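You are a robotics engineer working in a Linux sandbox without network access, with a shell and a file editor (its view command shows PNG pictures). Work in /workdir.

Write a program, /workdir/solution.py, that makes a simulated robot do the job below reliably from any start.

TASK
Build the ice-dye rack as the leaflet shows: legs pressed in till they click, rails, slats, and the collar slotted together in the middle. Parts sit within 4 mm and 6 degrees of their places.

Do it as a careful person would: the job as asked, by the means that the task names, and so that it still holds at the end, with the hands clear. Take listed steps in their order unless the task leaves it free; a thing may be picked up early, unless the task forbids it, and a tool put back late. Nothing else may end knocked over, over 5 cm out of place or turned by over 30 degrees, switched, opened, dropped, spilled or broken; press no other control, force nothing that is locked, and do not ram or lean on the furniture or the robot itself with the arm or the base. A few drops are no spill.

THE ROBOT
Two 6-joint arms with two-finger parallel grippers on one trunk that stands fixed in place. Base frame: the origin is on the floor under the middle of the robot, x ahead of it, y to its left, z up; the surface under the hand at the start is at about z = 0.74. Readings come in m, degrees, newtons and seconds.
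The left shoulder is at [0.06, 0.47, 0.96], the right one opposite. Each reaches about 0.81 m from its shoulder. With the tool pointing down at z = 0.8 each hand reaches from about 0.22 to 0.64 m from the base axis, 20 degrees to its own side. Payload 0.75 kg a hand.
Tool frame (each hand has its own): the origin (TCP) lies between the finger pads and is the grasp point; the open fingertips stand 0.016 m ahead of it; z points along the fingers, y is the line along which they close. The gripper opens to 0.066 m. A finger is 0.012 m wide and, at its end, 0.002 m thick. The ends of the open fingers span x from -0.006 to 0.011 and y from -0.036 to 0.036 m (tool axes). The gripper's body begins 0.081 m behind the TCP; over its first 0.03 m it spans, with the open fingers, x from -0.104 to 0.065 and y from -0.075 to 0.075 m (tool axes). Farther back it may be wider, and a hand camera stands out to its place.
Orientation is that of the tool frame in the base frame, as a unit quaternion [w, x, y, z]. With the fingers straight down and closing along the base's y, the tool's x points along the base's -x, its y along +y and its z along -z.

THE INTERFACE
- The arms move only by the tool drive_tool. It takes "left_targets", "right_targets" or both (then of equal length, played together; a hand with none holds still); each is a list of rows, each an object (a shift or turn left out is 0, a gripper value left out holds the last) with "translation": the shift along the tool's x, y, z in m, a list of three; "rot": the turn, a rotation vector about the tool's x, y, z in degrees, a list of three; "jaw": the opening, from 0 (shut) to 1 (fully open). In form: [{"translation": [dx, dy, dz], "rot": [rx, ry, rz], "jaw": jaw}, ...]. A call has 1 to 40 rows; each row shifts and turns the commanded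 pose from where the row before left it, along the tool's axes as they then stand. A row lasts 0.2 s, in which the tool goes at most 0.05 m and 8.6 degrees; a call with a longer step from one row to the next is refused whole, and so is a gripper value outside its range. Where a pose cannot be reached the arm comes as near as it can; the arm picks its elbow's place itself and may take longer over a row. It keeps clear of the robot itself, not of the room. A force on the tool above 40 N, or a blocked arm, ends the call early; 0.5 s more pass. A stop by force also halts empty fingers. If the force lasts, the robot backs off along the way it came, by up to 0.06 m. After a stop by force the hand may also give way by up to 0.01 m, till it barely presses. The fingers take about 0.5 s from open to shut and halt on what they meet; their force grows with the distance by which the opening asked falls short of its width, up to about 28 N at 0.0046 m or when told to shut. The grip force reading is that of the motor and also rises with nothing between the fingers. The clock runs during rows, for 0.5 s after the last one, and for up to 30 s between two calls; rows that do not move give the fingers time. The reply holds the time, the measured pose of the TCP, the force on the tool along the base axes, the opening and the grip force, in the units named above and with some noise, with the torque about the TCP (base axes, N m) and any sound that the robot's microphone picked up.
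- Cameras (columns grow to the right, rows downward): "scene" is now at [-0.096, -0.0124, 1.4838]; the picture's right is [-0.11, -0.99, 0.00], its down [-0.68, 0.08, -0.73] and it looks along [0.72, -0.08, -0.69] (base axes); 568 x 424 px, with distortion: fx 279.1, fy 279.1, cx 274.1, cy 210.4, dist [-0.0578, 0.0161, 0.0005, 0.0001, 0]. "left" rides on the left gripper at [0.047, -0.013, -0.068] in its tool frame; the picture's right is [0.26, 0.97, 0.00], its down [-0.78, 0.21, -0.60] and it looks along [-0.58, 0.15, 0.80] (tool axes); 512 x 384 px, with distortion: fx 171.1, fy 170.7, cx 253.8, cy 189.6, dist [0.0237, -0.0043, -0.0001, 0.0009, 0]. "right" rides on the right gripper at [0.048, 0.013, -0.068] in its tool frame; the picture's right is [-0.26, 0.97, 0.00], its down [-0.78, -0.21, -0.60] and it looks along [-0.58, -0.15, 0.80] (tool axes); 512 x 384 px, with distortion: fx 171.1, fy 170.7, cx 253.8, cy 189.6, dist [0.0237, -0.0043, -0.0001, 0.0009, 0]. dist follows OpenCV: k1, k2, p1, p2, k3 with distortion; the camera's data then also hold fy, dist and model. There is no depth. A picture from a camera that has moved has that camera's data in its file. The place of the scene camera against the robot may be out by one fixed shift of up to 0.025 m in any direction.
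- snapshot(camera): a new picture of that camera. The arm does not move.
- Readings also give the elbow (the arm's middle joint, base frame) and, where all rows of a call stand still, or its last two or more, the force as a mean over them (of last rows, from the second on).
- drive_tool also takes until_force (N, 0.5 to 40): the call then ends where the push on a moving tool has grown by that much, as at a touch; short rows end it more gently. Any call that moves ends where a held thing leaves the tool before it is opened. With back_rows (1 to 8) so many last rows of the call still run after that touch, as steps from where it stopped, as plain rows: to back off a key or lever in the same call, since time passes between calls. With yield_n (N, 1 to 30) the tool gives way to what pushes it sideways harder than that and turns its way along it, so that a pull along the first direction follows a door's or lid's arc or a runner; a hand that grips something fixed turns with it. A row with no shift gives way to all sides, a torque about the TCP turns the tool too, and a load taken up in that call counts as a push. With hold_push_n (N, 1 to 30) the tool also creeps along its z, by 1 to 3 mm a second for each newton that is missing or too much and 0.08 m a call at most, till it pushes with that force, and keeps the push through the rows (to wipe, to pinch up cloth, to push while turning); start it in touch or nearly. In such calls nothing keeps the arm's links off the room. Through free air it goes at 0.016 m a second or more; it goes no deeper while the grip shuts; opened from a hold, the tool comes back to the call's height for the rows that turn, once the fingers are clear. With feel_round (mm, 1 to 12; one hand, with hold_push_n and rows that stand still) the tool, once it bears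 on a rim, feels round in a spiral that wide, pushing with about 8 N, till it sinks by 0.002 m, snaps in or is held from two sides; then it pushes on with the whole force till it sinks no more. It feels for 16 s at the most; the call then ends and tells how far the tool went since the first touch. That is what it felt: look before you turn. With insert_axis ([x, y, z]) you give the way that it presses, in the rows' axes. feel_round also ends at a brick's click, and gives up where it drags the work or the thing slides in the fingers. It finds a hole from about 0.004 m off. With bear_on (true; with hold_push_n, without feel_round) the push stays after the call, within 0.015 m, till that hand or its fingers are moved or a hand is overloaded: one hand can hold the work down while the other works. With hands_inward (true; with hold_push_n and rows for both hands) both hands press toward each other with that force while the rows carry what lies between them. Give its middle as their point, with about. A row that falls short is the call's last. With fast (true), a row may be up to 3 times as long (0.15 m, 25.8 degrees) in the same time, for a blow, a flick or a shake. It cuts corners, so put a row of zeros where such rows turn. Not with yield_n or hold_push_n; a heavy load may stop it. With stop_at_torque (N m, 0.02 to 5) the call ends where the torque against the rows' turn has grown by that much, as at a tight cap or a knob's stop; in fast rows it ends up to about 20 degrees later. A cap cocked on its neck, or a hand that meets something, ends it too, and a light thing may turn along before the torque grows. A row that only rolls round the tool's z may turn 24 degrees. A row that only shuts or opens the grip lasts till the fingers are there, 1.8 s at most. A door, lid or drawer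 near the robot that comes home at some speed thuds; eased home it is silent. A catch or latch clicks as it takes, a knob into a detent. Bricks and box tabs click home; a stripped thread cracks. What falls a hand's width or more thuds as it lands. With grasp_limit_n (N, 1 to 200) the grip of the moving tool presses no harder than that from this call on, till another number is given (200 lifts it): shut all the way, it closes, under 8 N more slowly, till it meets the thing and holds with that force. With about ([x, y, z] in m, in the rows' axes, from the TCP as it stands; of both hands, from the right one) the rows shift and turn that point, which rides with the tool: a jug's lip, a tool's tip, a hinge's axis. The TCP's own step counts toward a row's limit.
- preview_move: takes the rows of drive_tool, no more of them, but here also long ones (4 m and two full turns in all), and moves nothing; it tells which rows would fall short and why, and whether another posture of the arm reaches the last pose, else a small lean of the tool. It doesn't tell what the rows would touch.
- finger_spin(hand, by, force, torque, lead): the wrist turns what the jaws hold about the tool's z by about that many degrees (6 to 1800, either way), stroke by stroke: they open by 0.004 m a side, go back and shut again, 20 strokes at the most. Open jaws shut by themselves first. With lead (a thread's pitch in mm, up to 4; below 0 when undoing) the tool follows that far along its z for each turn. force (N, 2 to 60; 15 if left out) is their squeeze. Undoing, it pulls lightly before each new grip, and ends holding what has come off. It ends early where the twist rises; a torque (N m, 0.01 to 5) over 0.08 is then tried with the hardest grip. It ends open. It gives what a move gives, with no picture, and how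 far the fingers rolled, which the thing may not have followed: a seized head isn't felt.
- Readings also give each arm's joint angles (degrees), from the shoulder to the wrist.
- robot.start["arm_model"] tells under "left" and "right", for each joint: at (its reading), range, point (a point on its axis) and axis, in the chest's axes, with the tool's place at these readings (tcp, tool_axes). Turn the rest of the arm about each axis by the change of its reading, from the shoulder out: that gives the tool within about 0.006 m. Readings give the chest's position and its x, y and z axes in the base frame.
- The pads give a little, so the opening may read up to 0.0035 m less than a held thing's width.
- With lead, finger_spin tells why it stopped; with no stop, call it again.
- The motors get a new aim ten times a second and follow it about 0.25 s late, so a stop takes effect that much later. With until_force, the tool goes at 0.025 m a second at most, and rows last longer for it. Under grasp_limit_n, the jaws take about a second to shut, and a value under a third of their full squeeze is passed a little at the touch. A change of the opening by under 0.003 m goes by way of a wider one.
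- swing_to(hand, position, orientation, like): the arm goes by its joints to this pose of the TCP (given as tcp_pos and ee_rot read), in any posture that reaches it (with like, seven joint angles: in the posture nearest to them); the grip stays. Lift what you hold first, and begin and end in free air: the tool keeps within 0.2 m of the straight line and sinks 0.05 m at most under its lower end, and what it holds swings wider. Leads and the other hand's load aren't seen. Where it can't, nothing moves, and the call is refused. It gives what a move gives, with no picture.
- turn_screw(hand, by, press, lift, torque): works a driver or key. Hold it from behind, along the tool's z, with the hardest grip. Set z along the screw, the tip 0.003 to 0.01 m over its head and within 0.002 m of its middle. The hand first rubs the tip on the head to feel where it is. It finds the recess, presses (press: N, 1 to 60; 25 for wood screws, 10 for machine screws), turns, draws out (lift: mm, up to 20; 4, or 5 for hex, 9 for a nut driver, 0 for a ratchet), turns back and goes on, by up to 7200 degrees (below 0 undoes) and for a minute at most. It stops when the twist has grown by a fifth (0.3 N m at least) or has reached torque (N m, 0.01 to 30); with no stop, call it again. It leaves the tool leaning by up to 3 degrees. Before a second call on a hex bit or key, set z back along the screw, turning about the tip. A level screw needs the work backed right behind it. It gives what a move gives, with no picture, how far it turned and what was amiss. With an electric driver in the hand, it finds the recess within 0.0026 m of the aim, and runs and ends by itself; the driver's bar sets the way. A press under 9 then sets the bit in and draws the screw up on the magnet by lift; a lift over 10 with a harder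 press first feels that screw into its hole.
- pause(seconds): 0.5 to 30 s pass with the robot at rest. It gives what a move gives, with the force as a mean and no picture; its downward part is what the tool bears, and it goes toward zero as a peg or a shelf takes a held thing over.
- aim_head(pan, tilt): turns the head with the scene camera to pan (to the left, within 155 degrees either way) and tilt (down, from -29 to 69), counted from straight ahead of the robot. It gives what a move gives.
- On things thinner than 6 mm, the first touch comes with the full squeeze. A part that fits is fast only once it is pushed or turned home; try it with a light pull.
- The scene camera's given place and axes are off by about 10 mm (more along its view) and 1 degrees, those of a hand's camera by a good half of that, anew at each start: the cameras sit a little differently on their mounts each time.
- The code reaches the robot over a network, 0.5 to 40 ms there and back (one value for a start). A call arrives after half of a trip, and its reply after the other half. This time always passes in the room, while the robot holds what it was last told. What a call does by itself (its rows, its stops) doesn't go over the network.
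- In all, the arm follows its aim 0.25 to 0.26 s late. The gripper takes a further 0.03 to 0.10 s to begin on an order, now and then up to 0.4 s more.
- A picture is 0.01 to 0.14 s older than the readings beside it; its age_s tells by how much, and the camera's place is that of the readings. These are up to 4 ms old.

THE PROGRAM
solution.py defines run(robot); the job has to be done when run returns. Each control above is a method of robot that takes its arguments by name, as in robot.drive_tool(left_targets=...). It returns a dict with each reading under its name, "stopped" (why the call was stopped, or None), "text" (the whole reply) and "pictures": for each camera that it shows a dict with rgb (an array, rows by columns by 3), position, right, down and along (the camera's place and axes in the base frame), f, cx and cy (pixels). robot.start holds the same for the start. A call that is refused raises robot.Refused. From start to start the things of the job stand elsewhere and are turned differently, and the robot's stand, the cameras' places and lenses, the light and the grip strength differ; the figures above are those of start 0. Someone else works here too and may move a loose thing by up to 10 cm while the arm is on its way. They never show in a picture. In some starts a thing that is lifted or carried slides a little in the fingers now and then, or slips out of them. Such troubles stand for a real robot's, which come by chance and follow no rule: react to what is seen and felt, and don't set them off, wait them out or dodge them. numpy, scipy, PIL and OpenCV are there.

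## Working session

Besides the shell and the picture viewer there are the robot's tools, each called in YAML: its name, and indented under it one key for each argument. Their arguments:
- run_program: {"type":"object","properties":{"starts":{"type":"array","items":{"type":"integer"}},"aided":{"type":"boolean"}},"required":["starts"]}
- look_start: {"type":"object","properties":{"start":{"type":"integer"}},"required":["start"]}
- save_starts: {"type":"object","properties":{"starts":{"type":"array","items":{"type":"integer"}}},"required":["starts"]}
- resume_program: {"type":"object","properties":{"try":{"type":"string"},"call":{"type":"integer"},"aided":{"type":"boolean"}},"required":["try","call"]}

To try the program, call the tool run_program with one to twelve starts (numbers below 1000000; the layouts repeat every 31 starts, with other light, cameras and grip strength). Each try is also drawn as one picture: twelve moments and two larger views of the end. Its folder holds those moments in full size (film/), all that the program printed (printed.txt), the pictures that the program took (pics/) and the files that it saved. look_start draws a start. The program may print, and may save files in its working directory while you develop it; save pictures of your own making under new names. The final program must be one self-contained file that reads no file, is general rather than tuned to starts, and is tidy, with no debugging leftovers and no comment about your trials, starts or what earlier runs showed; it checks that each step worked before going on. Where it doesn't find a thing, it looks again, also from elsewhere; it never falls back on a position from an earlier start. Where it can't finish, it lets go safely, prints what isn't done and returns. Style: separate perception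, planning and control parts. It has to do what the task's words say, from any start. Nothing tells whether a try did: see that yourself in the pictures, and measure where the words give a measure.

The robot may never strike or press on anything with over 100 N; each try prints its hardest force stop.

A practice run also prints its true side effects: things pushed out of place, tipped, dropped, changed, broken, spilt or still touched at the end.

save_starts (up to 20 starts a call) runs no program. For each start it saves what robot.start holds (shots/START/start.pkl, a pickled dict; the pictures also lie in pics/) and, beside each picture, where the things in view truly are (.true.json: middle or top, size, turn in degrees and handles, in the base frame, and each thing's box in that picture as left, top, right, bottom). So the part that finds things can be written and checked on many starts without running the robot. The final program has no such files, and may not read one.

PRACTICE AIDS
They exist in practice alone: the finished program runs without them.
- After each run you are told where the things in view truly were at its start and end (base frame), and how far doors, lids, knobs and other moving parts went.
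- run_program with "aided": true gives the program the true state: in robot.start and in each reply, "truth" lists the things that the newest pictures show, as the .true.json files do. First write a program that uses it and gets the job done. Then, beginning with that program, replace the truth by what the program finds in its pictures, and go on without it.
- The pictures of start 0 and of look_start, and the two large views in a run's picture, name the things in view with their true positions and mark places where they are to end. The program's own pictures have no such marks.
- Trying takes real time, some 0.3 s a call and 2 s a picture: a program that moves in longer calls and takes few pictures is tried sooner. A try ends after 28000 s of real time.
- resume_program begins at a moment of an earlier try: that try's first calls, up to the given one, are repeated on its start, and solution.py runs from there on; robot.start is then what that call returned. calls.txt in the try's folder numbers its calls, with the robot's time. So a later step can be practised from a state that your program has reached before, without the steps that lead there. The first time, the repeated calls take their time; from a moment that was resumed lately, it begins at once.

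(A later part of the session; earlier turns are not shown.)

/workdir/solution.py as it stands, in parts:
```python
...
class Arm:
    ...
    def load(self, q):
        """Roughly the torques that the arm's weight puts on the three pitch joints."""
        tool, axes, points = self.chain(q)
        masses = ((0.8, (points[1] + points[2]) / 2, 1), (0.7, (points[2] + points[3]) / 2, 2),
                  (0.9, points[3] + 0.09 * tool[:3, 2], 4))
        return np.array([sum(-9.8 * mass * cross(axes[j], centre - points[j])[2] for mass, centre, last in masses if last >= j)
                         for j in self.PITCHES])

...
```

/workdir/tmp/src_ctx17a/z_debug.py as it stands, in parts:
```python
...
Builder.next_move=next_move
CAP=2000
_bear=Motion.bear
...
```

View /workdir/tmp/a.png

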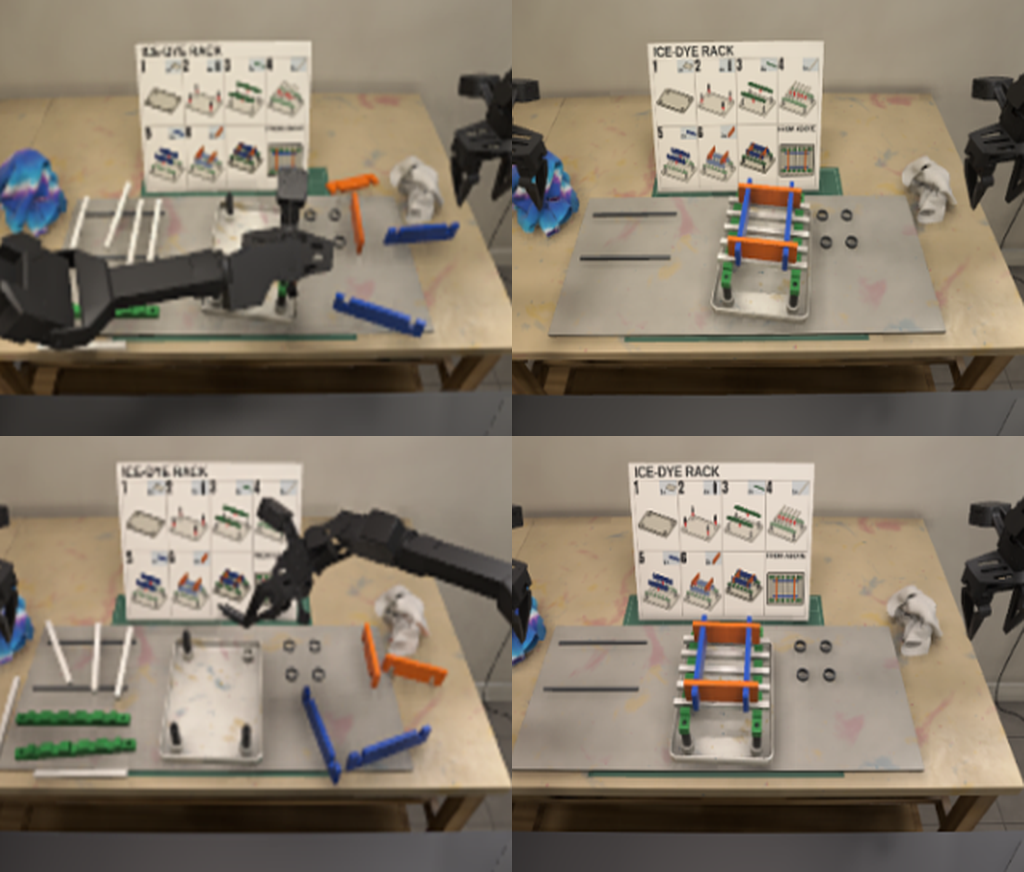

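run_program:
  starts: [1257,1258,1259,1262,1263,1264,1265,1266,1267,1269,1270]

```text
start 1257: the program ran to its end; ended at 798 s after 760 calls; force stops 0; side effects: none; picture: runs/053_start1257/film.png
truly, at the start (base frame, m): drip pan middle [0.527, 0.015, 0.761], turned -90.0 degrees; notched rail middle [0.315, 0.287, 0.751], turned -88.0 degrees; notched rail middle [0.362, 0.157, 0.76], turned -90.0 degrees; rack slat middle [0.557, 0.385, 0.761], turned -90.0 degrees; rack slat middle [0.557, 0.34, 0.761], turned -90.0 degrees; rack slat middle [0.64, 0.312, 0.759], turned -88.0 degrees; rack slat middle [0.388, 0.406, 0.755], turned 2.0 degrees; rack slat middle [0.557, 0.205, 0.761], turned -90.0 degrees; long collar wall middle [0.344, -0.28, 0.769], turned -111.0 degrees; short collar wall middle [0.587, -0.287, 0.769], turned 172.0 degrees; long collar wall middle [0.402, -0.169, 0.769], turned 91.0 degrees; short collar wall middle [0.64, -0.371, 0.769], turned 12.0 degrees; rack leg middle [0.366, -0.091, 0.781], turned 15.0 degrees; rack leg middle [0.404, -0.348, 0.781], turned -6.0 degrees; rack leg middle [0.412, -0.393, 0.781], turned 159.0 degrees; rack leg middle [0.474, -0.35, 0.781], turned 46.0 degrees
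truly, at the end (base frame, m): drip pan middle [0.44, 0.019, 0.761], turned -91.0 degrees; notched rail middle [0.372, 0.02, 0.821], turned 89.0 degrees; notched rail middle [0.509, 0.018, 0.821], turned 89.0 degrees; rack slat middle [0.442, 0.055, 0.83], turned -91.0 degrees; rack slat middle [0.439, -0.017, 0.83], turned -91.0 degrees; rack slat middle [0.443, 0.09, 0.83], turned -91.0 degrees; rack slat middle [0.438, -0.053, 0.83], turned -91.0 degrees; rack slat middle [0.439, 0.019, 0.83], turned -91.0 degrees; long collar wall middle [0.486, 0.017, 0.856], turned 88.0 degrees; short collar wall middle [0.443, 0.085, 0.856], turned -2.0 degrees; long collar wall middle [0.394, 0.02, 0.856], turned -92.0 degrees; short collar wall middle [0.438, -0.047, 0.856], turned -1.0 degrees; rack leg middle [0.51, 0.122, 0.791], turned -21.0 degrees; rack leg middle [0.505, -0.088, 0.791], turned -53.0 degrees; rack leg middle [0.369, -0.085, 0.791], turned -172.0 degrees; rack leg middle [0.374, 0.125, 0.791], turned 29.0 degrees
A slat does not seem to sit well; doing it over.
A slat does not seem to sit well; doing it over.
The rack is built.

start 1258: the program ran to its end; ended at 735 s after 685 calls; force stops 0; side effects: none; picture: runs/053_start1258/film.png
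truly, at the start (base frame, m): drip pan middle [0.577, -0.085, 0.761], turned -90.0 degrees; notched rail middle [0.405, 0.218, 0.76], turned -105.0 degrees; notched rail middle [0.472, 0.19, 0.76], turned -90.0 degrees; rack slat middle [0.607, 0.285, 0.761], turned -90.0 degrees; rack slat middle [0.607, 0.24, 0.761], turned -90.0 degrees; rack slat middle [0.607, 0.195, 0.761], turned -90.0 degrees; rack slat middle [0.607, 0.15, 0.761], turned -90.0 degrees; rack slat middle [0.607, 0.105, 0.761], turned -90.0 degrees; long collar wall middle [0.502, -0.504, 0.76], turned -180.0 degrees; short collar wall middle [0.617, -0.39, 0.769], turned -180.0 degrees; long collar wall middle [0.467, -0.255, 0.769], turned -174.0 degrees; short collar wall middle [0.481, -0.391, 0.769], turned -90.0 degrees; rack leg middle [0.428, -0.06, 0.781], turned -130.0 degrees; rack leg middle [0.604, -0.428, 0.781], turned -1.0 degrees; rack leg middle [0.523, -0.459, 0.781], turned 140.0 degrees; rack leg middle [0.387, -0.395, 0.781], turned 102.0 degrees
truly, at the end (base frame, m): drip pan middle [0.484, -0.09, 0.761], turned -90.0 degrees; notched rail middle [0.553, -0.09, 0.821], turned -90.0 degrees; notched rail middle [0.417, -0.09, 0.821], turned -90.0 degrees; rack slat middle [0.485, -0.018, 0.83], turned -90.0 degrees; rack slat middle [0.485, -0.054, 0.83], turned -90.0 degrees; rack slat middle [0.485, -0.09, 0.83], turned 90.0 degrees; rack slat middle [0.483, -0.126, 0.83], turned 90.0 degrees; rack slat middle [0.485, -0.162, 0.83], turned 90.0 degrees; long collar wall middle [0.439, -0.09, 0.856], turned -91.0 degrees; short collar wall middle [0.484, -0.157, 0.856], turned 179.0 degrees; long collar wall middle [0.531, -0.091, 0.856], turned 89.0 degrees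; short collar wall middle [0.486, -0.025, 0.856], turned 0.0 degrees; rack leg middle [0.553, 0.014, 0.791], turned 109.0 degrees; rack leg middle [0.417, 0.015, 0.791], turned -2.0 degrees; rack leg middle [0.415, -0.195, 0.791], turned 172.0 degrees; rack leg middle [0.551, -0.196, 0.791], turned 71.0 degrees
A slat does not seem to sit well; doing it over.
A slat does not seem to sit well; doing it over.
The rack is built.

start 1259: the program ran to its end; ended at 646 s after 582 calls; force stops 0; side effects: none; picture: runs/053_start1259/film.png
truly, at the start (base frame, m): drip pan middle [0.528, -0.035, 0.761], turned -90.0 degrees; notched rail middle [0.367, 0.24, 0.76], turned -90.0 degrees; notched rail middle [0.422, 0.24, 0.76], turned -90.0 degrees; rack slat middle [0.574, 0.363, 0.755], turned 5.0 degrees; rack slat middle [0.557, 0.29, 0.761], turned -90.0 degrees; rack slat middle [0.557, 0.245, 0.761], turned -90.0 degrees; rack slat middle [0.557, 0.2, 0.761], turned -90.0 degrees; rack slat middle [0.557, 0.155, 0.761], turned -90.0 degrees; long collar wall middle [0.343, -0.324, 0.769], turned 86.0 degrees; short collar wall middle [0.506, -0.503, 0.76], turned -18.0 degrees; long collar wall middle [0.419, -0.197, 0.769], turned 6.0 degrees; short collar wall middle [0.568, -0.4, 0.769], turned -180.0 degrees; rack leg middle [0.472, -0.312, 0.781], turned 70.0 degrees; rack leg middle [0.707, -0.301, 0.749], turned -90.0 degrees; rack leg middle [0.655, -0.136, 0.781], turned -149.0 degrees; rack leg middle [0.391, -0.278, 0.781], turned -168.0 degrees
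truly, at the end (base frame, m): drip pan middle [0.419, -0.03, 0.761], turned -92.0 degrees; notched rail middle [0.351, -0.029, 0.821], turned 89.0 degrees; notched rail middle [0.486, -0.032, 0.821], turned 89.0 degrees; rack slat middle [0.42, 0.042, 0.83], turned 87.0 degrees; rack slat middle [0.42, -0.031, 0.83], turned -91.0 degrees; rack slat middle [0.42, 0.005, 0.83], turned -91.0 degrees; rack slat middle [0.418, -0.067, 0.83], turned -91.0 degrees; rack slat middle [0.418, -0.102, 0.83], turned 89.0 degrees; long collar wall middle [0.465, -0.03, 0.856], turned -92.0 degrees; short collar wall middle [0.422, 0.037, 0.856], turned 178.0 degrees; long collar wall middle [0.373, -0.028, 0.856], turned 88.0 degrees; short collar wall middle [0.417, -0.095, 0.856], turned 178.0 degrees; rack leg middle [0.353, 0.077, 0.791], turned 135.0 degrees; rack leg middle [0.484, -0.137, 0.791], turned -79.0 degrees; rack leg middle [0.348, -0.133, 0.791], turned 70.0 degrees; rack leg middle [0.489, 0.073, 0.791], turned 21.0 degrees
The rack is built.

start 1262: the program ran to its end; ended at 692 s after 649 calls; force stops 0; side effects: none; picture: runs/053_start1262/film.png
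truly, at the start (base frame, m): drip pan middle [0.527, 0.015, 0.761], turned -90.0 degrees; notched rail middle [0.33, 0.252, 0.76], turned -100.0 degrees; notched rail middle [0.424, 0.388, 0.76], turned -92.0 degrees; rack slat middle [0.557, 0.385, 0.761], turned -90.0 degrees; rack slat middle [0.557, 0.34, 0.761], turned -90.0 degrees; rack slat middle [0.557, 0.295, 0.761], turned -90.0 degrees; rack slat middle [0.384, 0.324, 0.755], turned -1.0 degrees; rack slat middle [0.557, 0.205, 0.761], turned -90.0 degrees; long collar wall middle [0.378, -0.26, 0.769], turned -90.0 degrees; short collar wall middle [0.568, -0.29, 0.769], turned -180.0 degrees; long collar wall middle [0.351, -0.044, 0.769], turned -59.0 degrees; short collar wall middle [0.457, -0.268, 0.769], turned 102.0 degrees; rack leg middle [0.658, -0.154, 0.781], turned -156.0 degrees; rack leg middle [0.628, -0.257, 0.781], turned 114.0 degrees; rack leg middle [0.588, -0.382, 0.781], turned -75.0 degrees; rack leg middle [0.404, -0.376, 0.781], turned 100.0 degrees
truly, at the end (base frame, m): drip pan middle [0.428, -0.013, 0.761], turned -90.0 degrees; notched rail middle [0.497, -0.012, 0.821], turned -90.0 degrees; notched rail middle [0.361, -0.013, 0.821], turned -90.0 degrees; rack slat middle [0.429, 0.059, 0.83], turned -90.0 degrees; rack slat middle [0.429, 0.024, 0.83], turned -90.0 degrees; rack slat middle [0.429, -0.012, 0.83], turned -90.0 degrees; rack slat middle [0.43, -0.084, 0.83], turned -90.0 degrees; rack slat middle [0.429, -0.048, 0.83], turned -90.0 degrees; long collar wall middle [0.475, -0.012, 0.856], turned -90.0 degrees; short collar wall middle [0.429, -0.077, 0.856], turned 180.0 degrees; long collar wall middle [0.383, -0.011, 0.856], turned -90.0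 degrees; short collar wall middle [0.429, 0.054, 0.856], turned 180.0 degrees; rack leg middle [0.496, 0.092, 0.791], turned -125.0 degrees; rack leg middle [0.497, -0.118, 0.791], turned 38.0 degrees; rack leg middle [0.36, 0.092, 0.791], turned -88.0 degrees; rack leg middle [0.361, -0.118, 0.791], turned 145.0 degrees
A slat does not seem to sit well; doing it over.
The rack is built.

start 1263: the program ran to its end; ended at 597 s after 562 calls; force stops 0; side effects: none; picture: runs/053_start1263/film.png
truly, at the start (base frame, m): drip pan middle [0.45, 0.066, 0.761], turned -89.0 degrees; notched rail middle [0.268, 0.425, 0.751], turned 90.0 degrees; notched rail middle [0.284, 0.144, 0.76], turned 95.0 degrees; rack slat middle [0.507, 0.435, 0.761], turned -90.0 degrees; rack slat middle [0.507, 0.39, 0.761], turned -90.0 degrees; rack slat middle [0.341, 0.374, 0.755], turned -7.0 degrees; rack slat middle [0.527, 0.287, 0.761], turned -90.0 degrees; rack slat middle [0.507, 0.255, 0.761], turned -90.0 degrees; long collar wall middle [0.328, -0.21, 0.769], turned -90.0 degrees; short collar wall middle [0.518, -0.24, 0.769], turned -180.0 degrees; long collar wall middle [0.398, -0.28, 0.769], turned -81.0 degrees; short collar wall middle [0.562, -0.288, 0.769], turned 8.0 degrees; rack leg middle [0.615, 0.112, 0.781], turned -166.0 degrees; rack leg middle [0.279, -0.227, 0.781], turned 85.0 degrees; rack leg middle [0.587, -0.072, 0.781], turned -153.0 degrees; rack leg middle [0.294, -0.055, 0.781], turned -73.0 degrees
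truly, at the end (base frame, m): drip pan middle [0.448, 0.066, 0.761], turned -88.0 degrees; notched rail middle [0.379, 0.064, 0.821], turned -88.0 degrees; notched rail middle [0.516, 0.068, 0.821], turned -88.0 degrees; rack slat middle [0.445, 0.138, 0.83], turned -88.0 degrees; rack slat middle [0.45, 0.03, 0.83], turned 92.0 degrees; rack slat middle [0.451, -0.006, 0.83], turned -88.0 degrees; rack slat middle [0.448, 0.065, 0.83], turned -88.0 degrees; rack slat middle [0.447, 0.101, 0.83], turned -88.0 degrees; long collar wall middle [0.402, 0.065, 0.856], turned 92.0 degrees; short collar wall middle [0.446, 0.132, 0.856], turned 2.0 degrees; long collar wall middle [0.494, 0.068, 0.856], turned -88.0 degrees; short collar wall middle [0.449, 0.001, 0.856], turned 1.0 degrees; rack leg middle [0.513, 0.173, 0.791], turned -119.0 degrees; rack leg middle [0.383, -0.041, 0.791], turned 100.0 degrees; rack leg middle [0.519, -0.036, 0.791], turned -121.0 degrees; rack leg middle [0.377, 0.169, 0.791], turned -86.0 degrees
The rack is built.

start 1264: the program ran to its end; ended at 968 s after 834 calls; force stops 0; side effects: none; picture: runs/053_start1264/film.png
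truly, at the start (base frame, m): drip pan middle [0.477, -0.035, 0.761], turned -90.0 degrees; notched rail middle [0.296, 0.201, 0.76], turned 108.0 degrees; notched rail middle [0.372, 0.24, 0.76], turned -90.0 degrees; rack slat middle [0.508, 0.298, 0.761], turned 75.0 degrees; rack slat middle [0.574, 0.369, 0.755], turned -88.0 degrees; rack slat middle [0.507, 0.245, 0.761], turned -90.0 degrees; rack slat middle [0.507, 0.2, 0.761], turned -90.0 degrees; rack slat middle [0.507, 0.155, 0.761], turned -90.0 degrees; long collar wall middle [0.297, -0.194, 0.769], turned 97.0 degrees; short collar wall middle [0.609, -0.315, 0.769], turned 7.0 degrees; long collar wall middle [0.355, -0.391, 0.769], turned -91.0 degrees; short collar wall middle [0.404, -0.2, 0.769], turned 7.0 degrees; rack leg middle [0.607, -0.118, 0.781], turned 79.0 degrees; rack leg middle [0.415, -0.403, 0.781], turned -129.0 degrees; rack leg middle [0.304, -0.383, 0.781], turned -88.0 degrees; rack leg middle [0.598, -0.259, 0.781], turned -116.0 degrees
truly, at the end (base frame, m): drip pan middle [0.382, -0.036, 0.761], turned -91.0 degrees; notched rail middle [0.449, -0.037, 0.821], turned -91.0 degrees; notched rail middle [0.313, -0.035, 0.821], turned -91.0 degrees; rack slat middle [0.38, -0.072, 0.83], turned -91.0 degrees; rack slat middle [0.382, 0.0, 0.83], turned -91.0 degrees; rack slat middle [0.381, -0.036, 0.83], turned 89.0 degrees; rack slat middle [0.381, -0.108, 0.83], turned -91.0 degrees; rack slat middle [0.383, 0.036, 0.83], turned -94.0 degrees; long collar wall middle [0.336, -0.034, 0.856], turned 89.0 degrees; short collar wall middle [0.384, 0.03, 0.856], turned -1.0 degrees; long collar wall middle [0.429, -0.036, 0.856], turned 89.0 degrees; short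 collar wall middle [0.382, -0.1, 0.856], turned 179.0 degrees; rack leg middle [0.452, 0.068, 0.791], turned 93.0 degrees; rack leg middle [0.448, -0.142, 0.791], turned -100.0 degrees; rack leg middle [0.312, -0.14, 0.791], turned -59.0 degrees; rack leg middle [0.316, 0.07, 0.791], turned -71.0 degrees
A slat has slipped out of the fingers; looking for it.
A slat does not seem to sit well; doing it over.
A slat does not seem to sit well; doing it over.
A slat does not seem to sit well; doing it over.
The rack is built.

start 1265: the program ran to its end; ended at 788 s after 723 calls; force stops 0; side effects: none; picture: runs/053_start1265/film.png
truly, at the start (base frame, m): drip pan middle [0.478, -0.085, 0.761], turned -90.0 degrees; notched rail middle [0.31, 0.112, 0.76], turned -82.0 degrees; notched rail middle [0.372, 0.19, 0.76], turned -90.0 degrees; rack slat middle [0.507, 0.285, 0.761], turned -90.0 degrees; rack slat middle [0.507, 0.24, 0.761], turned -90.0 degrees; rack slat middle [0.507, 0.195, 0.761], turned -90.0 degrees; rack slat middle [0.507, 0.15, 0.761], turned -90.0 degrees; rack slat middle [0.507, 0.105, 0.761], turned -90.0 degrees; long collar wall middle [0.439, -0.411, 0.769], turned 1.0 degrees; short collar wall middle [0.283, -0.189, 0.769], turned 93.0 degrees; long collar wall middle [0.285, -0.449, 0.769], turned 84.0 degrees; short collar wall middle [0.641, -0.374, 0.767], turned 173.0 degrees; rack leg middle [0.595, -0.276, 0.781], turned 105.0 degrees; rack leg middle [0.494, -0.529, 0.749], turned -177.0 degrees; rack leg middle [0.434, -0.311, 0.781], turned 87.0 degrees; rack leg middle [0.324, -0.325, 0.781], turned 164.0 degrees
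truly, at the end (base frame, m): drip pan middle [0.399, -0.09, 0.761], turned -90.0 degrees; notched rail middle [0.332, -0.09, 0.821], turned 90.0 degrees; notched rail middle [0.468, -0.09, 0.821], turned -90.0 degrees; rack slat middle [0.4, -0.054, 0.83], turned 90.0 degrees; rack slat middle [0.4, -0.018, 0.83], turned -90.0 degrees; rack slat middle [0.4, -0.09, 0.83], turned -90.0 degrees; rack slat middle [0.4, -0.126, 0.83], turned 90.0 degrees; rack slat middle [0.399, -0.162, 0.83], turned 90.0 degrees; long collar wall middle [0.445, -0.091, 0.856], turned 90.0 degrees; short collar wall middle [0.399, -0.156, 0.856], turned -1.0 degrees; long collar wall middle [0.353, -0.089, 0.856], turned 90.0 degrees; short collar wall middle [0.399, -0.024, 0.856], turned 180.0 degrees; rack leg middle [0.332, 0.015, 0.791], turned 150.0 degrees; rack leg middle [0.467, -0.195, 0.791], turned 19.0 degrees; rack leg middle [0.468, 0.015, 0.791], turned 71.0 degrees; rack leg middle [0.331, -0.195, 0.791], turned 180.0 degrees
A slat does not seem to sit well; doing it over.
A slat does not seem to sit well; doing it over.
A slat does not seem to sit well; doing it over.
The rack is built.

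start 1266: the program ran to its end; ended at 815 s after 754 calls; force stops 0; side effects: none; picture: runs/053_start1266/film.png
truly, at the start (base frame, m): drip pan middle [0.477, -0.035, 0.761], turned -90.0 degrees; notched rail middle [0.323, 0.213, 0.76], turned -98.0 degrees; notched rail middle [0.257, 0.132, 0.751], turned -91.0 degrees; rack slat middle [0.444, 0.393, 0.753], turned 147.0 degrees; rack slat middle [0.508, 0.29, 0.761], turned -90.0 degrees; rack slat middle [0.508, 0.245, 0.761], turned -90.0 degrees; rack slat middle [0.508, 0.2, 0.761], turned -90.0 degrees; rack slat middle [0.507, 0.155, 0.761], turned -90.0 degrees; long collar wall middle [0.325, -0.367, 0.769], turned -76.0 degrees; short collar wall middle [0.52, -0.266, 0.769], turned 85.0 degrees; long collar wall middle [0.287, -0.144, 0.769], turned 104.0 degrees; short collar wall middle [0.658, -0.369, 0.745], turned -91.0 degrees; rack leg middle [0.404, -0.373, 0.781], turned 12.0 degrees; rack leg middle [0.344, 0.008, 0.781], turned 13.0 degrees; rack leg middle [0.617, -0.234, 0.781], turned -67.0 degrees; rack leg middle [0.354, -0.098, 0.781], turned -23.0 degrees
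truly, at the end (base frame, m): drip pan middle [0.381, -0.026, 0.761], turned -91.0 degrees; notched rail middle [0.45, -0.027, 0.821], turned 89.0 degrees; notched rail middle [0.314, -0.025, 0.821], turned -91.0 degrees; rack slat middle [0.384, 0.046, 0.83], turned 86.0 degrees; rack slat middle [0.382, 0.01, 0.83], turned -91.0 degrees; rack slat middle [0.381, -0.026, 0.83], turned -91.0 degrees; rack slat middle [0.381, -0.062, 0.83], turned -91.0 degrees; rack slat middle [0.38, -0.098, 0.83], turned -91.0 degrees; long collar wall middle [0.335, -0.026, 0.856], turned -91.0 degrees; short collar wall middle [0.383, 0.039, 0.856], turned -1.0 degrees; long collar wall middle [0.427, -0.028, 0.856], turned 89.0 degrees; short collar wall middle [0.38, -0.094, 0.856], turned -1.0 degrees; rack leg middle [0.311, -0.13, 0.791], turned 27.0 degrees; rack leg middle [0.315, 0.08, 0.791], turned 11.0 degrees; rack leg middle [0.451, 0.077, 0.791], turned 6.0 degrees; rack leg middle [0.447, -0.133, 0.791], turned 50.0 degrees
A slat has slipped out of the fingers; looking for it.
A long wall does not seem to sit well; doing it over.
The rack is built.

start 1267: the program ran to its end; ended at 691 s after 650 calls; force stops 0; side effects: none; picture: runs/053_start1267/film.png
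truly, at the start (base frame, m): drip pan middle [0.512, -0.065, 0.761], turned -177.0 degrees; notched rail middle [0.314, 0.133, 0.751], turned 89.0 degrees; notched rail middle [0.422, 0.24, 0.76], turned -90.0 degrees; rack slat middle [0.557, 0.335, 0.761], turned -90.0 degrees; rack slat middle [0.557, 0.29, 0.761], turned -90.0 degrees; rack slat middle [0.557, 0.245, 0.761], turned -90.0 degrees; rack slat middle [0.557, 0.2, 0.761], turned -90.0 degrees; rack slat middle [0.557, 0.155, 0.761], turned -90.0 degrees; long collar wall middle [0.378, -0.31, 0.769], turned -90.0 degrees; short collar wall middle [0.436, -0.496, 0.76], turned 14.0 degrees; long collar wall middle [0.443, -0.31, 0.769], turned -90.0 degrees; short collar wall middle [0.567, -0.342, 0.769], turned -98.0 degrees; rack leg middle [0.346, -0.274, 0.781], turned -110.0 degrees; rack leg middle [0.491, -0.202, 0.781], turned 130.0 degrees; rack leg middle [0.578, -0.202, 0.781], turned 59.0 degrees; rack leg middle [0.33, -0.099, 0.781], turned -78.0 degrees
truly, at the end (base frame, m): drip pan middle [0.478, -0.047, 0.761], turned -175.0 degrees; notched rail middle [0.484, -0.115, 0.821], turned 5.0 degrees; notched rail middle [0.473, 0.02, 0.821], turned -175.0 degrees; rack slat middle [0.55, -0.042, 0.83], turned -175.0 degrees; rack slat middle [0.514, -0.046, 0.83], turned -175.0 degrees; rack slat middle [0.479, -0.049, 0.83], turned -175.0 degrees; rack slat middle [0.443, -0.051, 0.83], turned -175.0 degrees; rack slat middle [0.407, -0.052, 0.83], turned -175.0 degrees; long collar wall middle [0.482, -0.093, 0.856], turned -176.0 degrees; short collar wall middle [0.413, -0.052, 0.856], turned 94.0 degrees; long collar wall middle [0.475, -0.002, 0.856], turned -176.0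 degrees; short collar wall middle [0.544, -0.042, 0.856], turned -85.0 degrees; rack leg middle [0.379, -0.124, 0.791], turned -72.0 degrees; rack leg middle [0.577, 0.029, 0.791], turned -133.0 degrees; rack leg middle [0.368, 0.012, 0.791], turned 94.0 degrees; rack leg middle [0.588, -0.107, 0.791], turned -161.0 degrees
A slat does not seem to sit well; doing it over.
A long wall does not seem to sit well; doing it over.
The rack is built.

start 1269: the program ran to its end; ended at 707 s after 505 calls; force stops 0; side effects: rack leg on the floor; picture: runs/053_start1269/film.png
truly, at the start (base frame, m): drip pan middle [0.527, 0.015, 0.761], turned -90.0 degrees; notched rail middle [0.339, 0.33, 0.76], turned 105.0 degrees; notched rail middle [0.422, 0.29, 0.76], turned -90.0 degrees; rack slat middle [0.599, 0.412, 0.755], turned -75.0 degrees; rack slat middle [0.557, 0.34, 0.761], turned -90.0 degrees; rack slat middle [0.557, 0.295, 0.761], turned -90.0 degrees; rack slat middle [0.557, 0.25, 0.761], turned -90.0 degrees; rack slat middle [0.557, 0.205, 0.761], turned -90.0 degrees; long collar wall middle [0.361, -0.201, 0.769], turned 67.0 degrees; short collar wall middle [0.55, -0.31, 0.769], turned -91.0 degrees; long collar wall middle [0.443, -0.26, 0.769], turned -90.0 degrees; short collar wall middle [0.397, -0.383, 0.769], turned -94.0 degrees; rack leg middle [0.405, -0.018, 0.781], turned 100.0 degrees; rack leg middle [0.353, -0.056, 0.781], turned -69.0 degrees; rack leg middle [0.694, -0.283, 0.772], turned -125.0 degrees; rack leg middle [0.662, -0.175, 0.781], turned -162.0 degrees
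truly, at the end (base frame, m): drip pan middle [0.442, 0.022, 0.761], turned -93.0 degrees; notched rail middle [0.339, 0.33, 0.76], turned 105.0 degrees; notched rail middle [0.422, 0.29, 0.76], turned -90.0 degrees; rack slat middle [0.599, 0.412, 0.755], turned -75.0 degrees; rack slat middle [0.557, 0.34, 0.761], turned -90.0 degrees; rack slat middle [0.557, 0.295, 0.761], turned -90.0 degrees; rack slat middle [0.557, 0.25, 0.761], turned -90.0 degrees; rack slat middle [0.598, 0.106, 0.755], turned -164.0 degrees; long collar wall middle [0.372, -0.246, 0.769], turned 76.0 degrees; short collar wall middle [0.55, -0.31, 0.769], turned -91.0 degrees; long collar wall middle [0.443, -0.26, 0.769], turned -90.0 degrees; short collar wall middle [0.397, -0.383, 0.769], turned -94.0 degrees; rack leg middle [0.379, 0.13, 0.791], turned -69.0 degrees; rack leg middle [0.37, -0.08, 0.791], turned 3.0 degrees; rack leg middle [0.505, -0.086, 0.791], turned 164.0 degrees; bandana middle [0.686, -0.46, 0.765], its own corners [[0.665, -0.48, 0.741], [0.592, -0.407, 0.747], [0.672, -0.509, 0.765], [0.808, -0.466, 0.741]], 17% lying open
Not done: 1 x leg, 2 x rail, 5 x slat, 2 x long wall, 2 x short wall

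start 1270: the program ran to its end; ended at 358 s after 251 calls; force stops 0; side effects: none; picture: runs/053_start1270/film.png
truly, at the start (base frame, m): drip pan middle [0.477, -0.035, 0.761], turned -90.0 degrees; notched rail middle [0.299, 0.143, 0.76], turned -78.0 degrees; notched rail middle [0.372, 0.24, 0.76], turned -90.0 degrees; rack slat middle [0.507, 0.335, 0.761], turned -90.0 degrees; rack slat middle [0.507, 0.29, 0.761], turned -90.0 degrees; rack slat middle [0.507, 0.245, 0.761], turned -90.0 degrees; rack slat middle [0.507, 0.2, 0.761], turned -90.0 degrees; rack slat middle [0.484, 0.145, 0.761], turned 94.0 degrees; long collar wall middle [0.295, -0.355, 0.769], turned -103.0 degrees; short collar wall middle [0.517, -0.34, 0.769], turned -180.0 degrees; long collar wall middle [0.388, -0.393, 0.769], turned 102.0 degrees; short collar wall middle [0.517, -0.4, 0.769], turned -180.0 degrees; rack leg middle [0.475, -0.438, 0.781], turned -46.0 degrees; rack leg middle [0.633, -0.286, 0.772], turned -154.0 degrees; rack leg middle [0.331, -0.234, 0.781], turned -172.0 degrees; rack leg middle [0.657, -0.323, 0.749], turned -87.0 degrees
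truly, at the end (base frame, m): drip pan middle [0.378, -0.037, 0.761], turned -91.0 degrees; notched rail middle [0.309, 0.256, 0.76], turned -90.0 degrees; notched rail middle [0.372, 0.24, 0.76], turned -90.0 degrees; rack slat middle [0.507, 0.335, 0.761], turned -90.0 degrees; rack slat middle [0.507, 0.29, 0.761], turned -90.0 degrees; rack slat middle [0.507, 0.245, 0.761], turned -90.0 degrees; rack slat middle [0.507, 0.2, 0.761], turned -90.0 degrees; rack slat middle [0.484, 0.145, 0.761], turned 94.0 degrees; long collar wall middle [0.294, -0.355, 0.769], turned -103.0 degrees; short collar wall middle [0.424, -0.297, 0.769], turned -76.0 degrees; long collar wall middle [0.387, -0.393, 0.769], turned 102.0 degrees; short collar wall middle [0.517, -0.4, 0.769], turned 180.0 degrees; rack leg middle [0.311, 0.068, 0.791], turned -46.0 degrees; rack leg middle [0.632, -0.248, 0.749], turned -179.0 degrees; rack leg middle [0.447, 0.067, 0.791], turned -97.0 degrees; rack leg middle [0.308, -0.141, 0.791], turned -36.0 degrees
Not done: 1 x leg, 2 x rail, 5 x slat, 2 x long wall, 2 x short wall
```

View /workdir/runs/053_start1269/film.png

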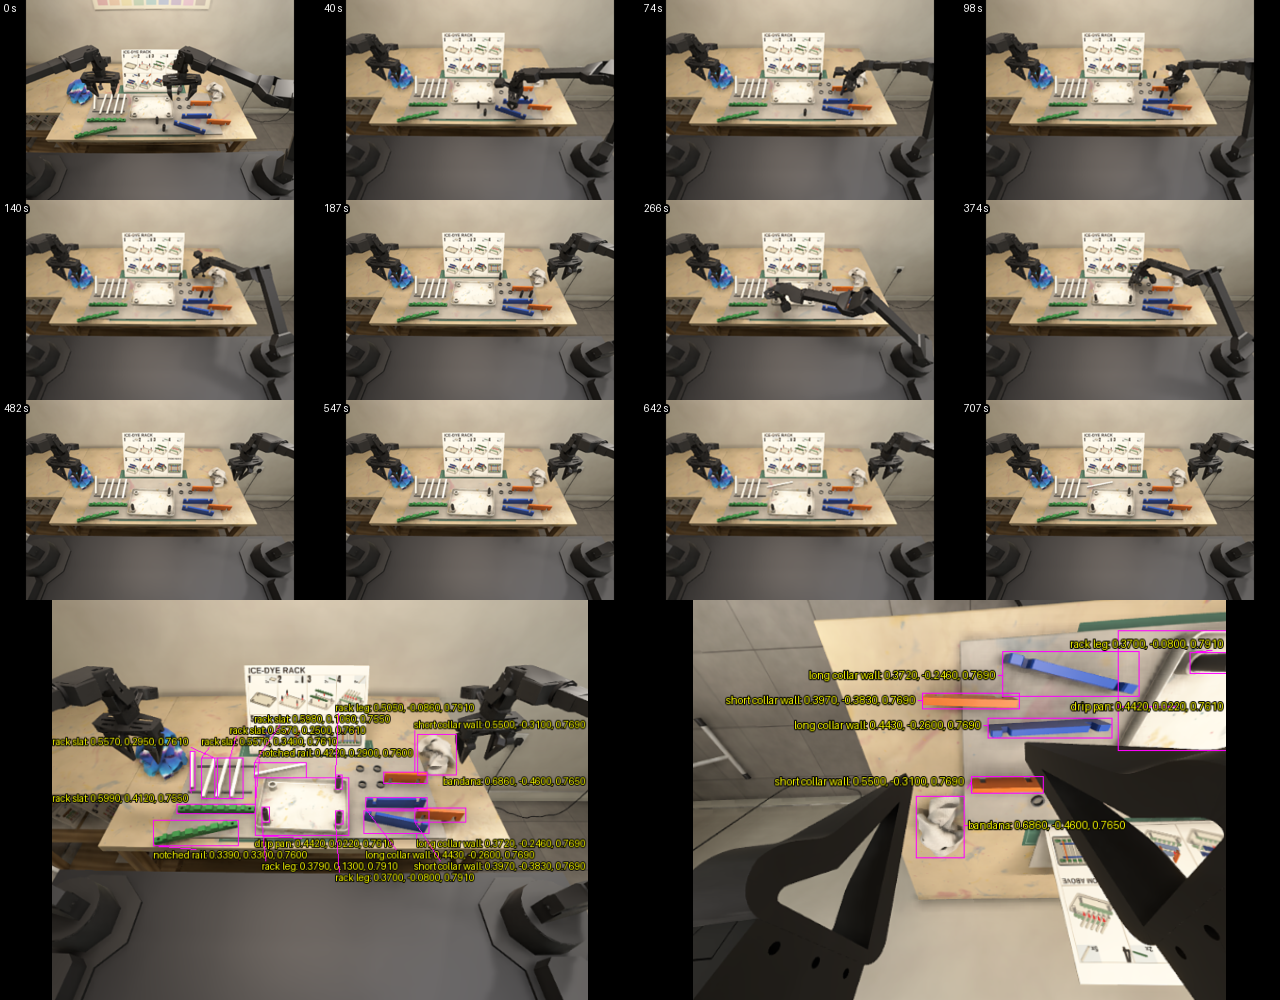

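```bash
cd /workdir; for s in 1269 1270; do echo == $s; cat runs/053_start$s/printed.txt; ls runs/053_start$s/pics | wc -l; awk '{print $4}' runs/053_start$s/calls.txt | sort | uniq -c; done; ls runs/053_start1270/pics | tail -5; sed -n 1,3p runs/053_start1270/calls.txt; grep -v -E "(drive_tool|snapshot|swing_to|aim_head)$" runs/053_start1269/calls.txt | head
```

```text
== 1269
Not done: 1 x leg, 2 x rail, 5 x slat, 2 x long wall, 2 x short wall
276
      1 aim_head
    347 drive_tool
    135 snapshot
     22 swing_to
== 1270
Not done: 1 x leg, 2 x rail, 5 x slat, 2 x long wall, 2 x short wall
120
      1 aim_head
    183 drive_tool
     57 snapshot
     10 swing_to
280_right.png
282_right.json
282_right.png
284_right.json
284_right.png
1 1.2 s aim_head
2 1.9 s swing_to
3 2.6 s swing_to
```

```bash
cd /workdir && cat > tmp/pl.py <<'EOF'
import sys,glob,json,numpy as np
run,a,b=sys.argv[1],float(sys.argv[2]),float(sys.argv[3])
T={int(l.split()[0]):float(l.split()[1]) for l in open(f'/workdir/runs/{run}/calls.txt')}
snaps=[int(l.split()[0]) for l in open(f'/workdir/runs/{run}/calls.txt') if 'snapshot' in l]
fs=[f for f in sorted(glob.glob(f'/workdir/runs/{run}/pics/*.json')) if not f.split('/')[-1].startswith('000') and 'true' not in f]
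for f,n in zip(fs,snaps):
    if a<=T[n]<=b:
        d=json.load(open(f)); print(f.split('/')[-1][:-5],'call',n,T[n],np.round(d['position'],3),np.round(d['along'],2))
EOF
python3 tmp/pl.py 053_start1269 60 200; echo; python3 tmp/pl.py 053_start1270 100 360; ./mk.sh src/z_debug.py; sed -i 's/^CAP=2000/CAP=330/' solution.py; grep -n "^CAP" solution.py
```

```text
049_right call 41 61.1 [ 0.334 -0.001  0.916] [ 0.79 -0.11 -0.6 ]
052_right call 43 62.7 [0.334 0.001 0.873] [ 0.79 -0.11 -0.61]
063_right call 53 73.2 [ 0.461 -0.348  0.892] [ 0.37  0.7  -0.61]
075_right call 63 81.8 [ 0.463 -0.349  0.906] [ 0.37  0.7  -0.61]
077_right call 65 84.7 [ 0.314 -0.083  0.927] [ 0.45  0.45 -0.77]
080_right call 67 86.2 [ 0.314 -0.083  0.884] [ 0.45  0.45 -0.77]
090_right call 76 96.2 [ 0.443 -0.351  0.903] [ 0.64  0.01 -0.77]
102_right call 86 105.0 [ 0.444 -0.35   0.916] [ 0.63  0.02 -0.78]
106_right call 89 109.2 [ 0.41  -0.044  0.899] [ 0.18  0.78 -0.6 ]
108_right call 91 111.2 [ 0.41  -0.044  0.855] [ 0.18  0.78 -0.6 ]
122_left call 103 129.2 [0.338 0.097 0.923] [ 0.47 -0.32 -0.83]
126_right call 106 135.8 [ 0.618 -0.308  0.892] [ 0.87  0.32 -0.37]
128_right call 108 137.3 [ 0.619 -0.308  0.849] [ 0.88  0.32 -0.36]
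140_right call 118 148.6 [0.306 0.079 0.894] [ 0.6   0.71 -0.37]
142_right call 120 151.9 [ 0.523 -0.122  0.872] [ 0.6   0.71 -0.38]
144_right call 122 153.0 [ 0.523 -0.122  0.872] [ 0.59  0.71 -0.38]
146_right call 124 154.0 [ 0.522 -0.122  0.87 ] [ 0.59  0.71 -0.39]
148_right call 126 155.1 [ 0.524 -0.12   0.872] [ 0.58  0.72 -0.38]
158_right call 134 168.4 [ 0.314 -0.058  0.938] [ 0.49  0.4  -0.78]
160_right call 136 172.4 [ 0.313 -0.377  0.967] [ 0.42 -0.07 -0.91]
163_left call 139 177.2 [0.318 0.111 0.945] [ 0.47 -0.32 -0.82]
167_right call 142 183.4 [ 0.343 -0.462  0.969] [ 0.29  0.3  -0.91]
171_scene call 145 187.1 [-0.104 -0.     1.471] [ 0.64 -0.   -0.77]
174_left call 148 192.1 [0.429 0.121 0.972] [-0.   -0.38 -0.93]
178_right call 151 198.9 [ 0.374 -0.308  0.969] [ 0.17 -0.37 -0.91]

087_right call 72 104.0 [0.272 0.017 0.915] [ 0.51  0.56 -0.65]
090_right call 74 105.2 [0.27  0.016 0.892] [ 0.51  0.56 -0.65]
109_right call 91 119.0 [0.272 0.016 0.92 ] [ 0.51  0.56 -0.65]
112_right call 94 124.0 [ 0.266 -0.207  0.898] [ 0.8  -0.44 -0.41]
115_right call 96 125.5 [ 0.268 -0.208  0.856] [ 0.8  -0.44 -0.41]
125_right call 105 134.8 [0.4   0.001 0.897] [ 0.59  0.68 -0.43]
127_right call 107 136.2 [0.403 0.003 0.875] [ 0.59  0.68 -0.43]
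147_right call 125 150.5 [0.402 0.004 0.901] [ 0.6   0.68 -0.43]
149_right call 127 158.0 [ 0.658 -0.283  0.928] [-0.39 -0.11 -0.91]
153_right call 130 165.4 [ 0.575 -0.318  0.879] [ 0.72 -0.13 -0.69]
155_right call 132 166.8 [ 0.572 -0.319  0.841] [ 0.74 -0.13 -0.67]
166_right call 142 179.1 [ 0.402 -0.094  0.977] [ 0.52  0.84 -0.14]
168_left call 144 182.0 [0.367 0.121 1.031] [ 0.59 -0.69 -0.43]
170_left call 146 183.4 [0.399 0.094 1.017] [ 0.59 -0.68 -0.43]
182_left call 157 196.1 [ 0.226 -0.107  0.883] [ 0.92 -0.36 -0.16]
184_left call 159 197.3 [ 0.225 -0.107  0.86 ] [ 0.92 -0.36 -0.16]
203_left call 176 210.4 [ 0.224 -0.108  0.884] [ 0.91 -0.36 -0.18]
205_scene call 178 214.9 [-0.104  0.     1.471] [ 0.64 -0.   -0.77]
207_right call 180 220.4 [ 0.473 -0.33   0.926] [ 0.54 -0.15 -0.83]
209_right call 182 221.8 [ 0.474 -0.328  0.882] [ 0.55 -0.15 -0.82]
220_right call 192 232.7 [ 0.425 -0.348  0.897] [-0.01  0.6  -0.8 ]
231_right call 202 241.0 [ 0.425 -0.348  0.915] [ 0.    0.59 -0.81]
233_right call 204 246.2 [ 0.522 -0.263  0.907] [ 0.56  0.06 -0.82]
236_right call 206 252.6 [ 0.618 -0.356  0.875] [ 0.14  0.91 -0.39]
238_right call 208 255.6 [ 0.618 -0.375  0.866] [ 0.14  0.97 -0.19]
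240_right call 210 257.0 [ 0.619 -0.376  0.823] [ 0.15  0.97 -0.19]
243_right call 213 262.2 [ 0.489 -0.276  0.942] [ 0.57  0.05 -0.82]
247_right call 216 268.0 [ 0.611 -0.36   0.88 ] [ 0.15  0.91 -0.38]
249_right call 218 269.6 [ 0.62  -0.36   0.828] [ 0.14  0.92 -0.36]
252_right call 221 277.4 [ 0.513 -0.112  0.899] [ 0.45 -0.61 -0.65]
255_right call 223 289.2 [ 0.621 -0.362  0.85 ] [ 0.15  0.98 -0.12]
257_right call 225 290.8 [ 0.624 -0.366  0.805] [ 0.14  0.98 -0.14]
265_right call 233 302.3 [ 0.514 -0.264  0.909] [ 0.56  0.06 -0.83]
268_right call 235 309.3 [ 0.643 -0.28   0.928] [-0.18 -0.07 -0.98]
270_right call 237 314.4 [ 0.484 -0.267  0.941] [ 0.57  0.06 -0.82]
272_right call 239 320.4 [ 0.642 -0.258  0.919] [-0.19 -0.32 -0.93]
274_right call 241 323.9 [ 0.509 -0.111  0.9  ] [ 0.46 -0.6  -0.65]
278_right call 244 337.0 [ 0.62  -0.36   0.851] [ 0.16  0.98 -0.14]
280_right call 246 342.3 [ 0.489 -0.262  0.942] [ 0.56  0.07 -0.82]
282_right call 248 348.6 [ 0.641 -0.28   0.927] [-0.18 -0.06 -0.98]
284_right call 250 352.7 [ 0.508 -0.11   0.899] [ 0.45 -0.61 -0.65]
2990:CAP=330
```

run_program:
  starts: [1269,1270]
  aided: true

```text
start 1269: the program ran to its end; ended at 340 s after 296 calls; force stops 0; side effects: none; picture: runs/054_start1269/film.png
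truly, at the start (base frame, m): drip pan middle [0.527, 0.015, 0.761], turned -90.0 degrees; notched rail middle [0.339, 0.33, 0.76], turned 105.0 degrees; notched rail middle [0.422, 0.29, 0.76], turned -90.0 degrees; rack slat middle [0.599, 0.412, 0.755], turned -75.0 degrees; rack slat middle [0.557, 0.34, 0.761], turned -90.0 degrees; rack slat middle [0.557, 0.295, 0.761], turned -90.0 degrees; rack slat middle [0.557, 0.25, 0.761], turned -90.0 degrees; rack slat middle [0.557, 0.205, 0.761], turned -90.0 degrees; long collar wall middle [0.361, -0.201, 0.769], turned 67.0 degrees; short collar wall middle [0.55, -0.31, 0.769], turned -91.0 degrees; long collar wall middle [0.443, -0.26, 0.769], turned -90.0 degrees; short collar wall middle [0.397, -0.383, 0.769], turned -94.0 degrees; rack leg middle [0.405, -0.018, 0.781], turned 100.0 degrees; rack leg middle [0.353, -0.056, 0.781], turned -69.0 degrees; rack leg middle [0.694, -0.283, 0.772], turned -125.0 degrees; rack leg middle [0.662, -0.175, 0.781], turned -162.0 degrees
truly, at the end (base frame, m): drip pan middle [0.433, 0.025, 0.761], turned -92.0 degrees; notched rail middle [0.339, 0.33, 0.76], turned 105.0 degrees; notched rail middle [0.422, 0.29, 0.76], turned -90.0 degrees; rack slat middle [0.599, 0.412, 0.755], turned -75.0 degrees; rack slat middle [0.557, 0.34, 0.761], turned -90.0 degrees; rack slat middle [0.557, 0.295, 0.761], turned -90.0 degrees; rack slat middle [0.557, 0.25, 0.761], turned -90.0 degrees; rack slat middle [0.557, 0.205, 0.761], turned -90.0 degrees; long collar wall middle [0.373, -0.244, 0.769], turned 76.0 degrees; short collar wall middle [0.55, -0.31, 0.769], turned -91.0 degrees; long collar wall middle [0.443, -0.26, 0.769], turned -90.0 degrees; short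 collar wall middle [0.397, -0.383, 0.769], turned -94.0 degrees; rack leg middle [0.362, -0.078, 0.791], turned 128.0 degrees; rack leg middle [0.498, -0.082, 0.791], turned 125.0 degrees; rack leg middle [0.368, 0.132, 0.791], turned -97.0 degrees; rack leg middle [0.393, 0.068, 0.785], turned -117.0 degrees
Not done: 1 x leg, 2 x rail, 5 x slat, 2 x long wall, 2 x short wall

start 1270: the program ran to its end; ended at 381 s after 332 calls; force stops 0; side effects: none; picture: runs/054_start1270/film.png
truly, at the start (base frame, m): drip pan middle [0.477, -0.035, 0.761], turned -90.0 degrees; notched rail middle [0.299, 0.143, 0.76], turned -78.0 degrees; notched rail middle [0.372, 0.24, 0.76], turned -90.0 degrees; rack slat middle [0.507, 0.335, 0.761], turned -90.0 degrees; rack slat middle [0.507, 0.29, 0.761], turned -90.0 degrees; rack slat middle [0.507, 0.245, 0.761], turned -90.0 degrees; rack slat middle [0.507, 0.2, 0.761], turned -90.0 degrees; rack slat middle [0.484, 0.145, 0.761], turned 94.0 degrees; long collar wall middle [0.295, -0.355, 0.769], turned -103.0 degrees; short collar wall middle [0.517, -0.34, 0.769], turned -180.0 degrees; long collar wall middle [0.388, -0.393, 0.769], turned 102.0 degrees; short collar wall middle [0.517, -0.4, 0.769], turned -180.0 degrees; rack leg middle [0.475, -0.438, 0.781], turned -46.0 degrees; rack leg middle [0.633, -0.286, 0.772], turned -154.0 degrees; rack leg middle [0.331, -0.234, 0.781], turned -172.0 degrees; rack leg middle [0.657, -0.323, 0.749], turned -87.0 degrees
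truly, at the end (base frame, m): drip pan middle [0.379, -0.039, 0.761], turned -91.0 degrees; notched rail middle [0.447, -0.04, 0.821], turned 89.0 degrees; notched rail middle [0.311, -0.038, 0.821], turned -91.0 degrees; rack slat middle [0.507, 0.335, 0.761], turned -90.0 degrees; rack slat middle [0.507, 0.29, 0.761], turned -90.0 degrees; rack slat middle [0.507, 0.245, 0.761], turned -90.0 degrees; rack slat middle [0.379, -0.111, 0.83], turned 89.0 degrees; rack slat middle [0.484, 0.145, 0.761], turned 94.0 degrees; long collar wall middle [0.294, -0.355, 0.769], turned -103.0 degrees; short collar wall middle [0.517, -0.34, 0.769], turned 180.0 degrees; long collar wall middle [0.387, -0.393, 0.769], turned 102.0 degrees; short collar wall middle [0.517, -0.4, 0.769], turned 180.0 degrees; rack leg middle [0.313, 0.068, 0.791], turned -47.0 degrees; rack leg middle [0.449, 0.065, 0.791], turned -138.0 degrees; rack leg middle [0.309, -0.142, 0.791], turned -157.0 degrees; rack leg middle [0.445, -0.145, 0.791], turned -50.0 degrees
Not done: 4 x slat, 2 x long wall, 2 x short wall
```

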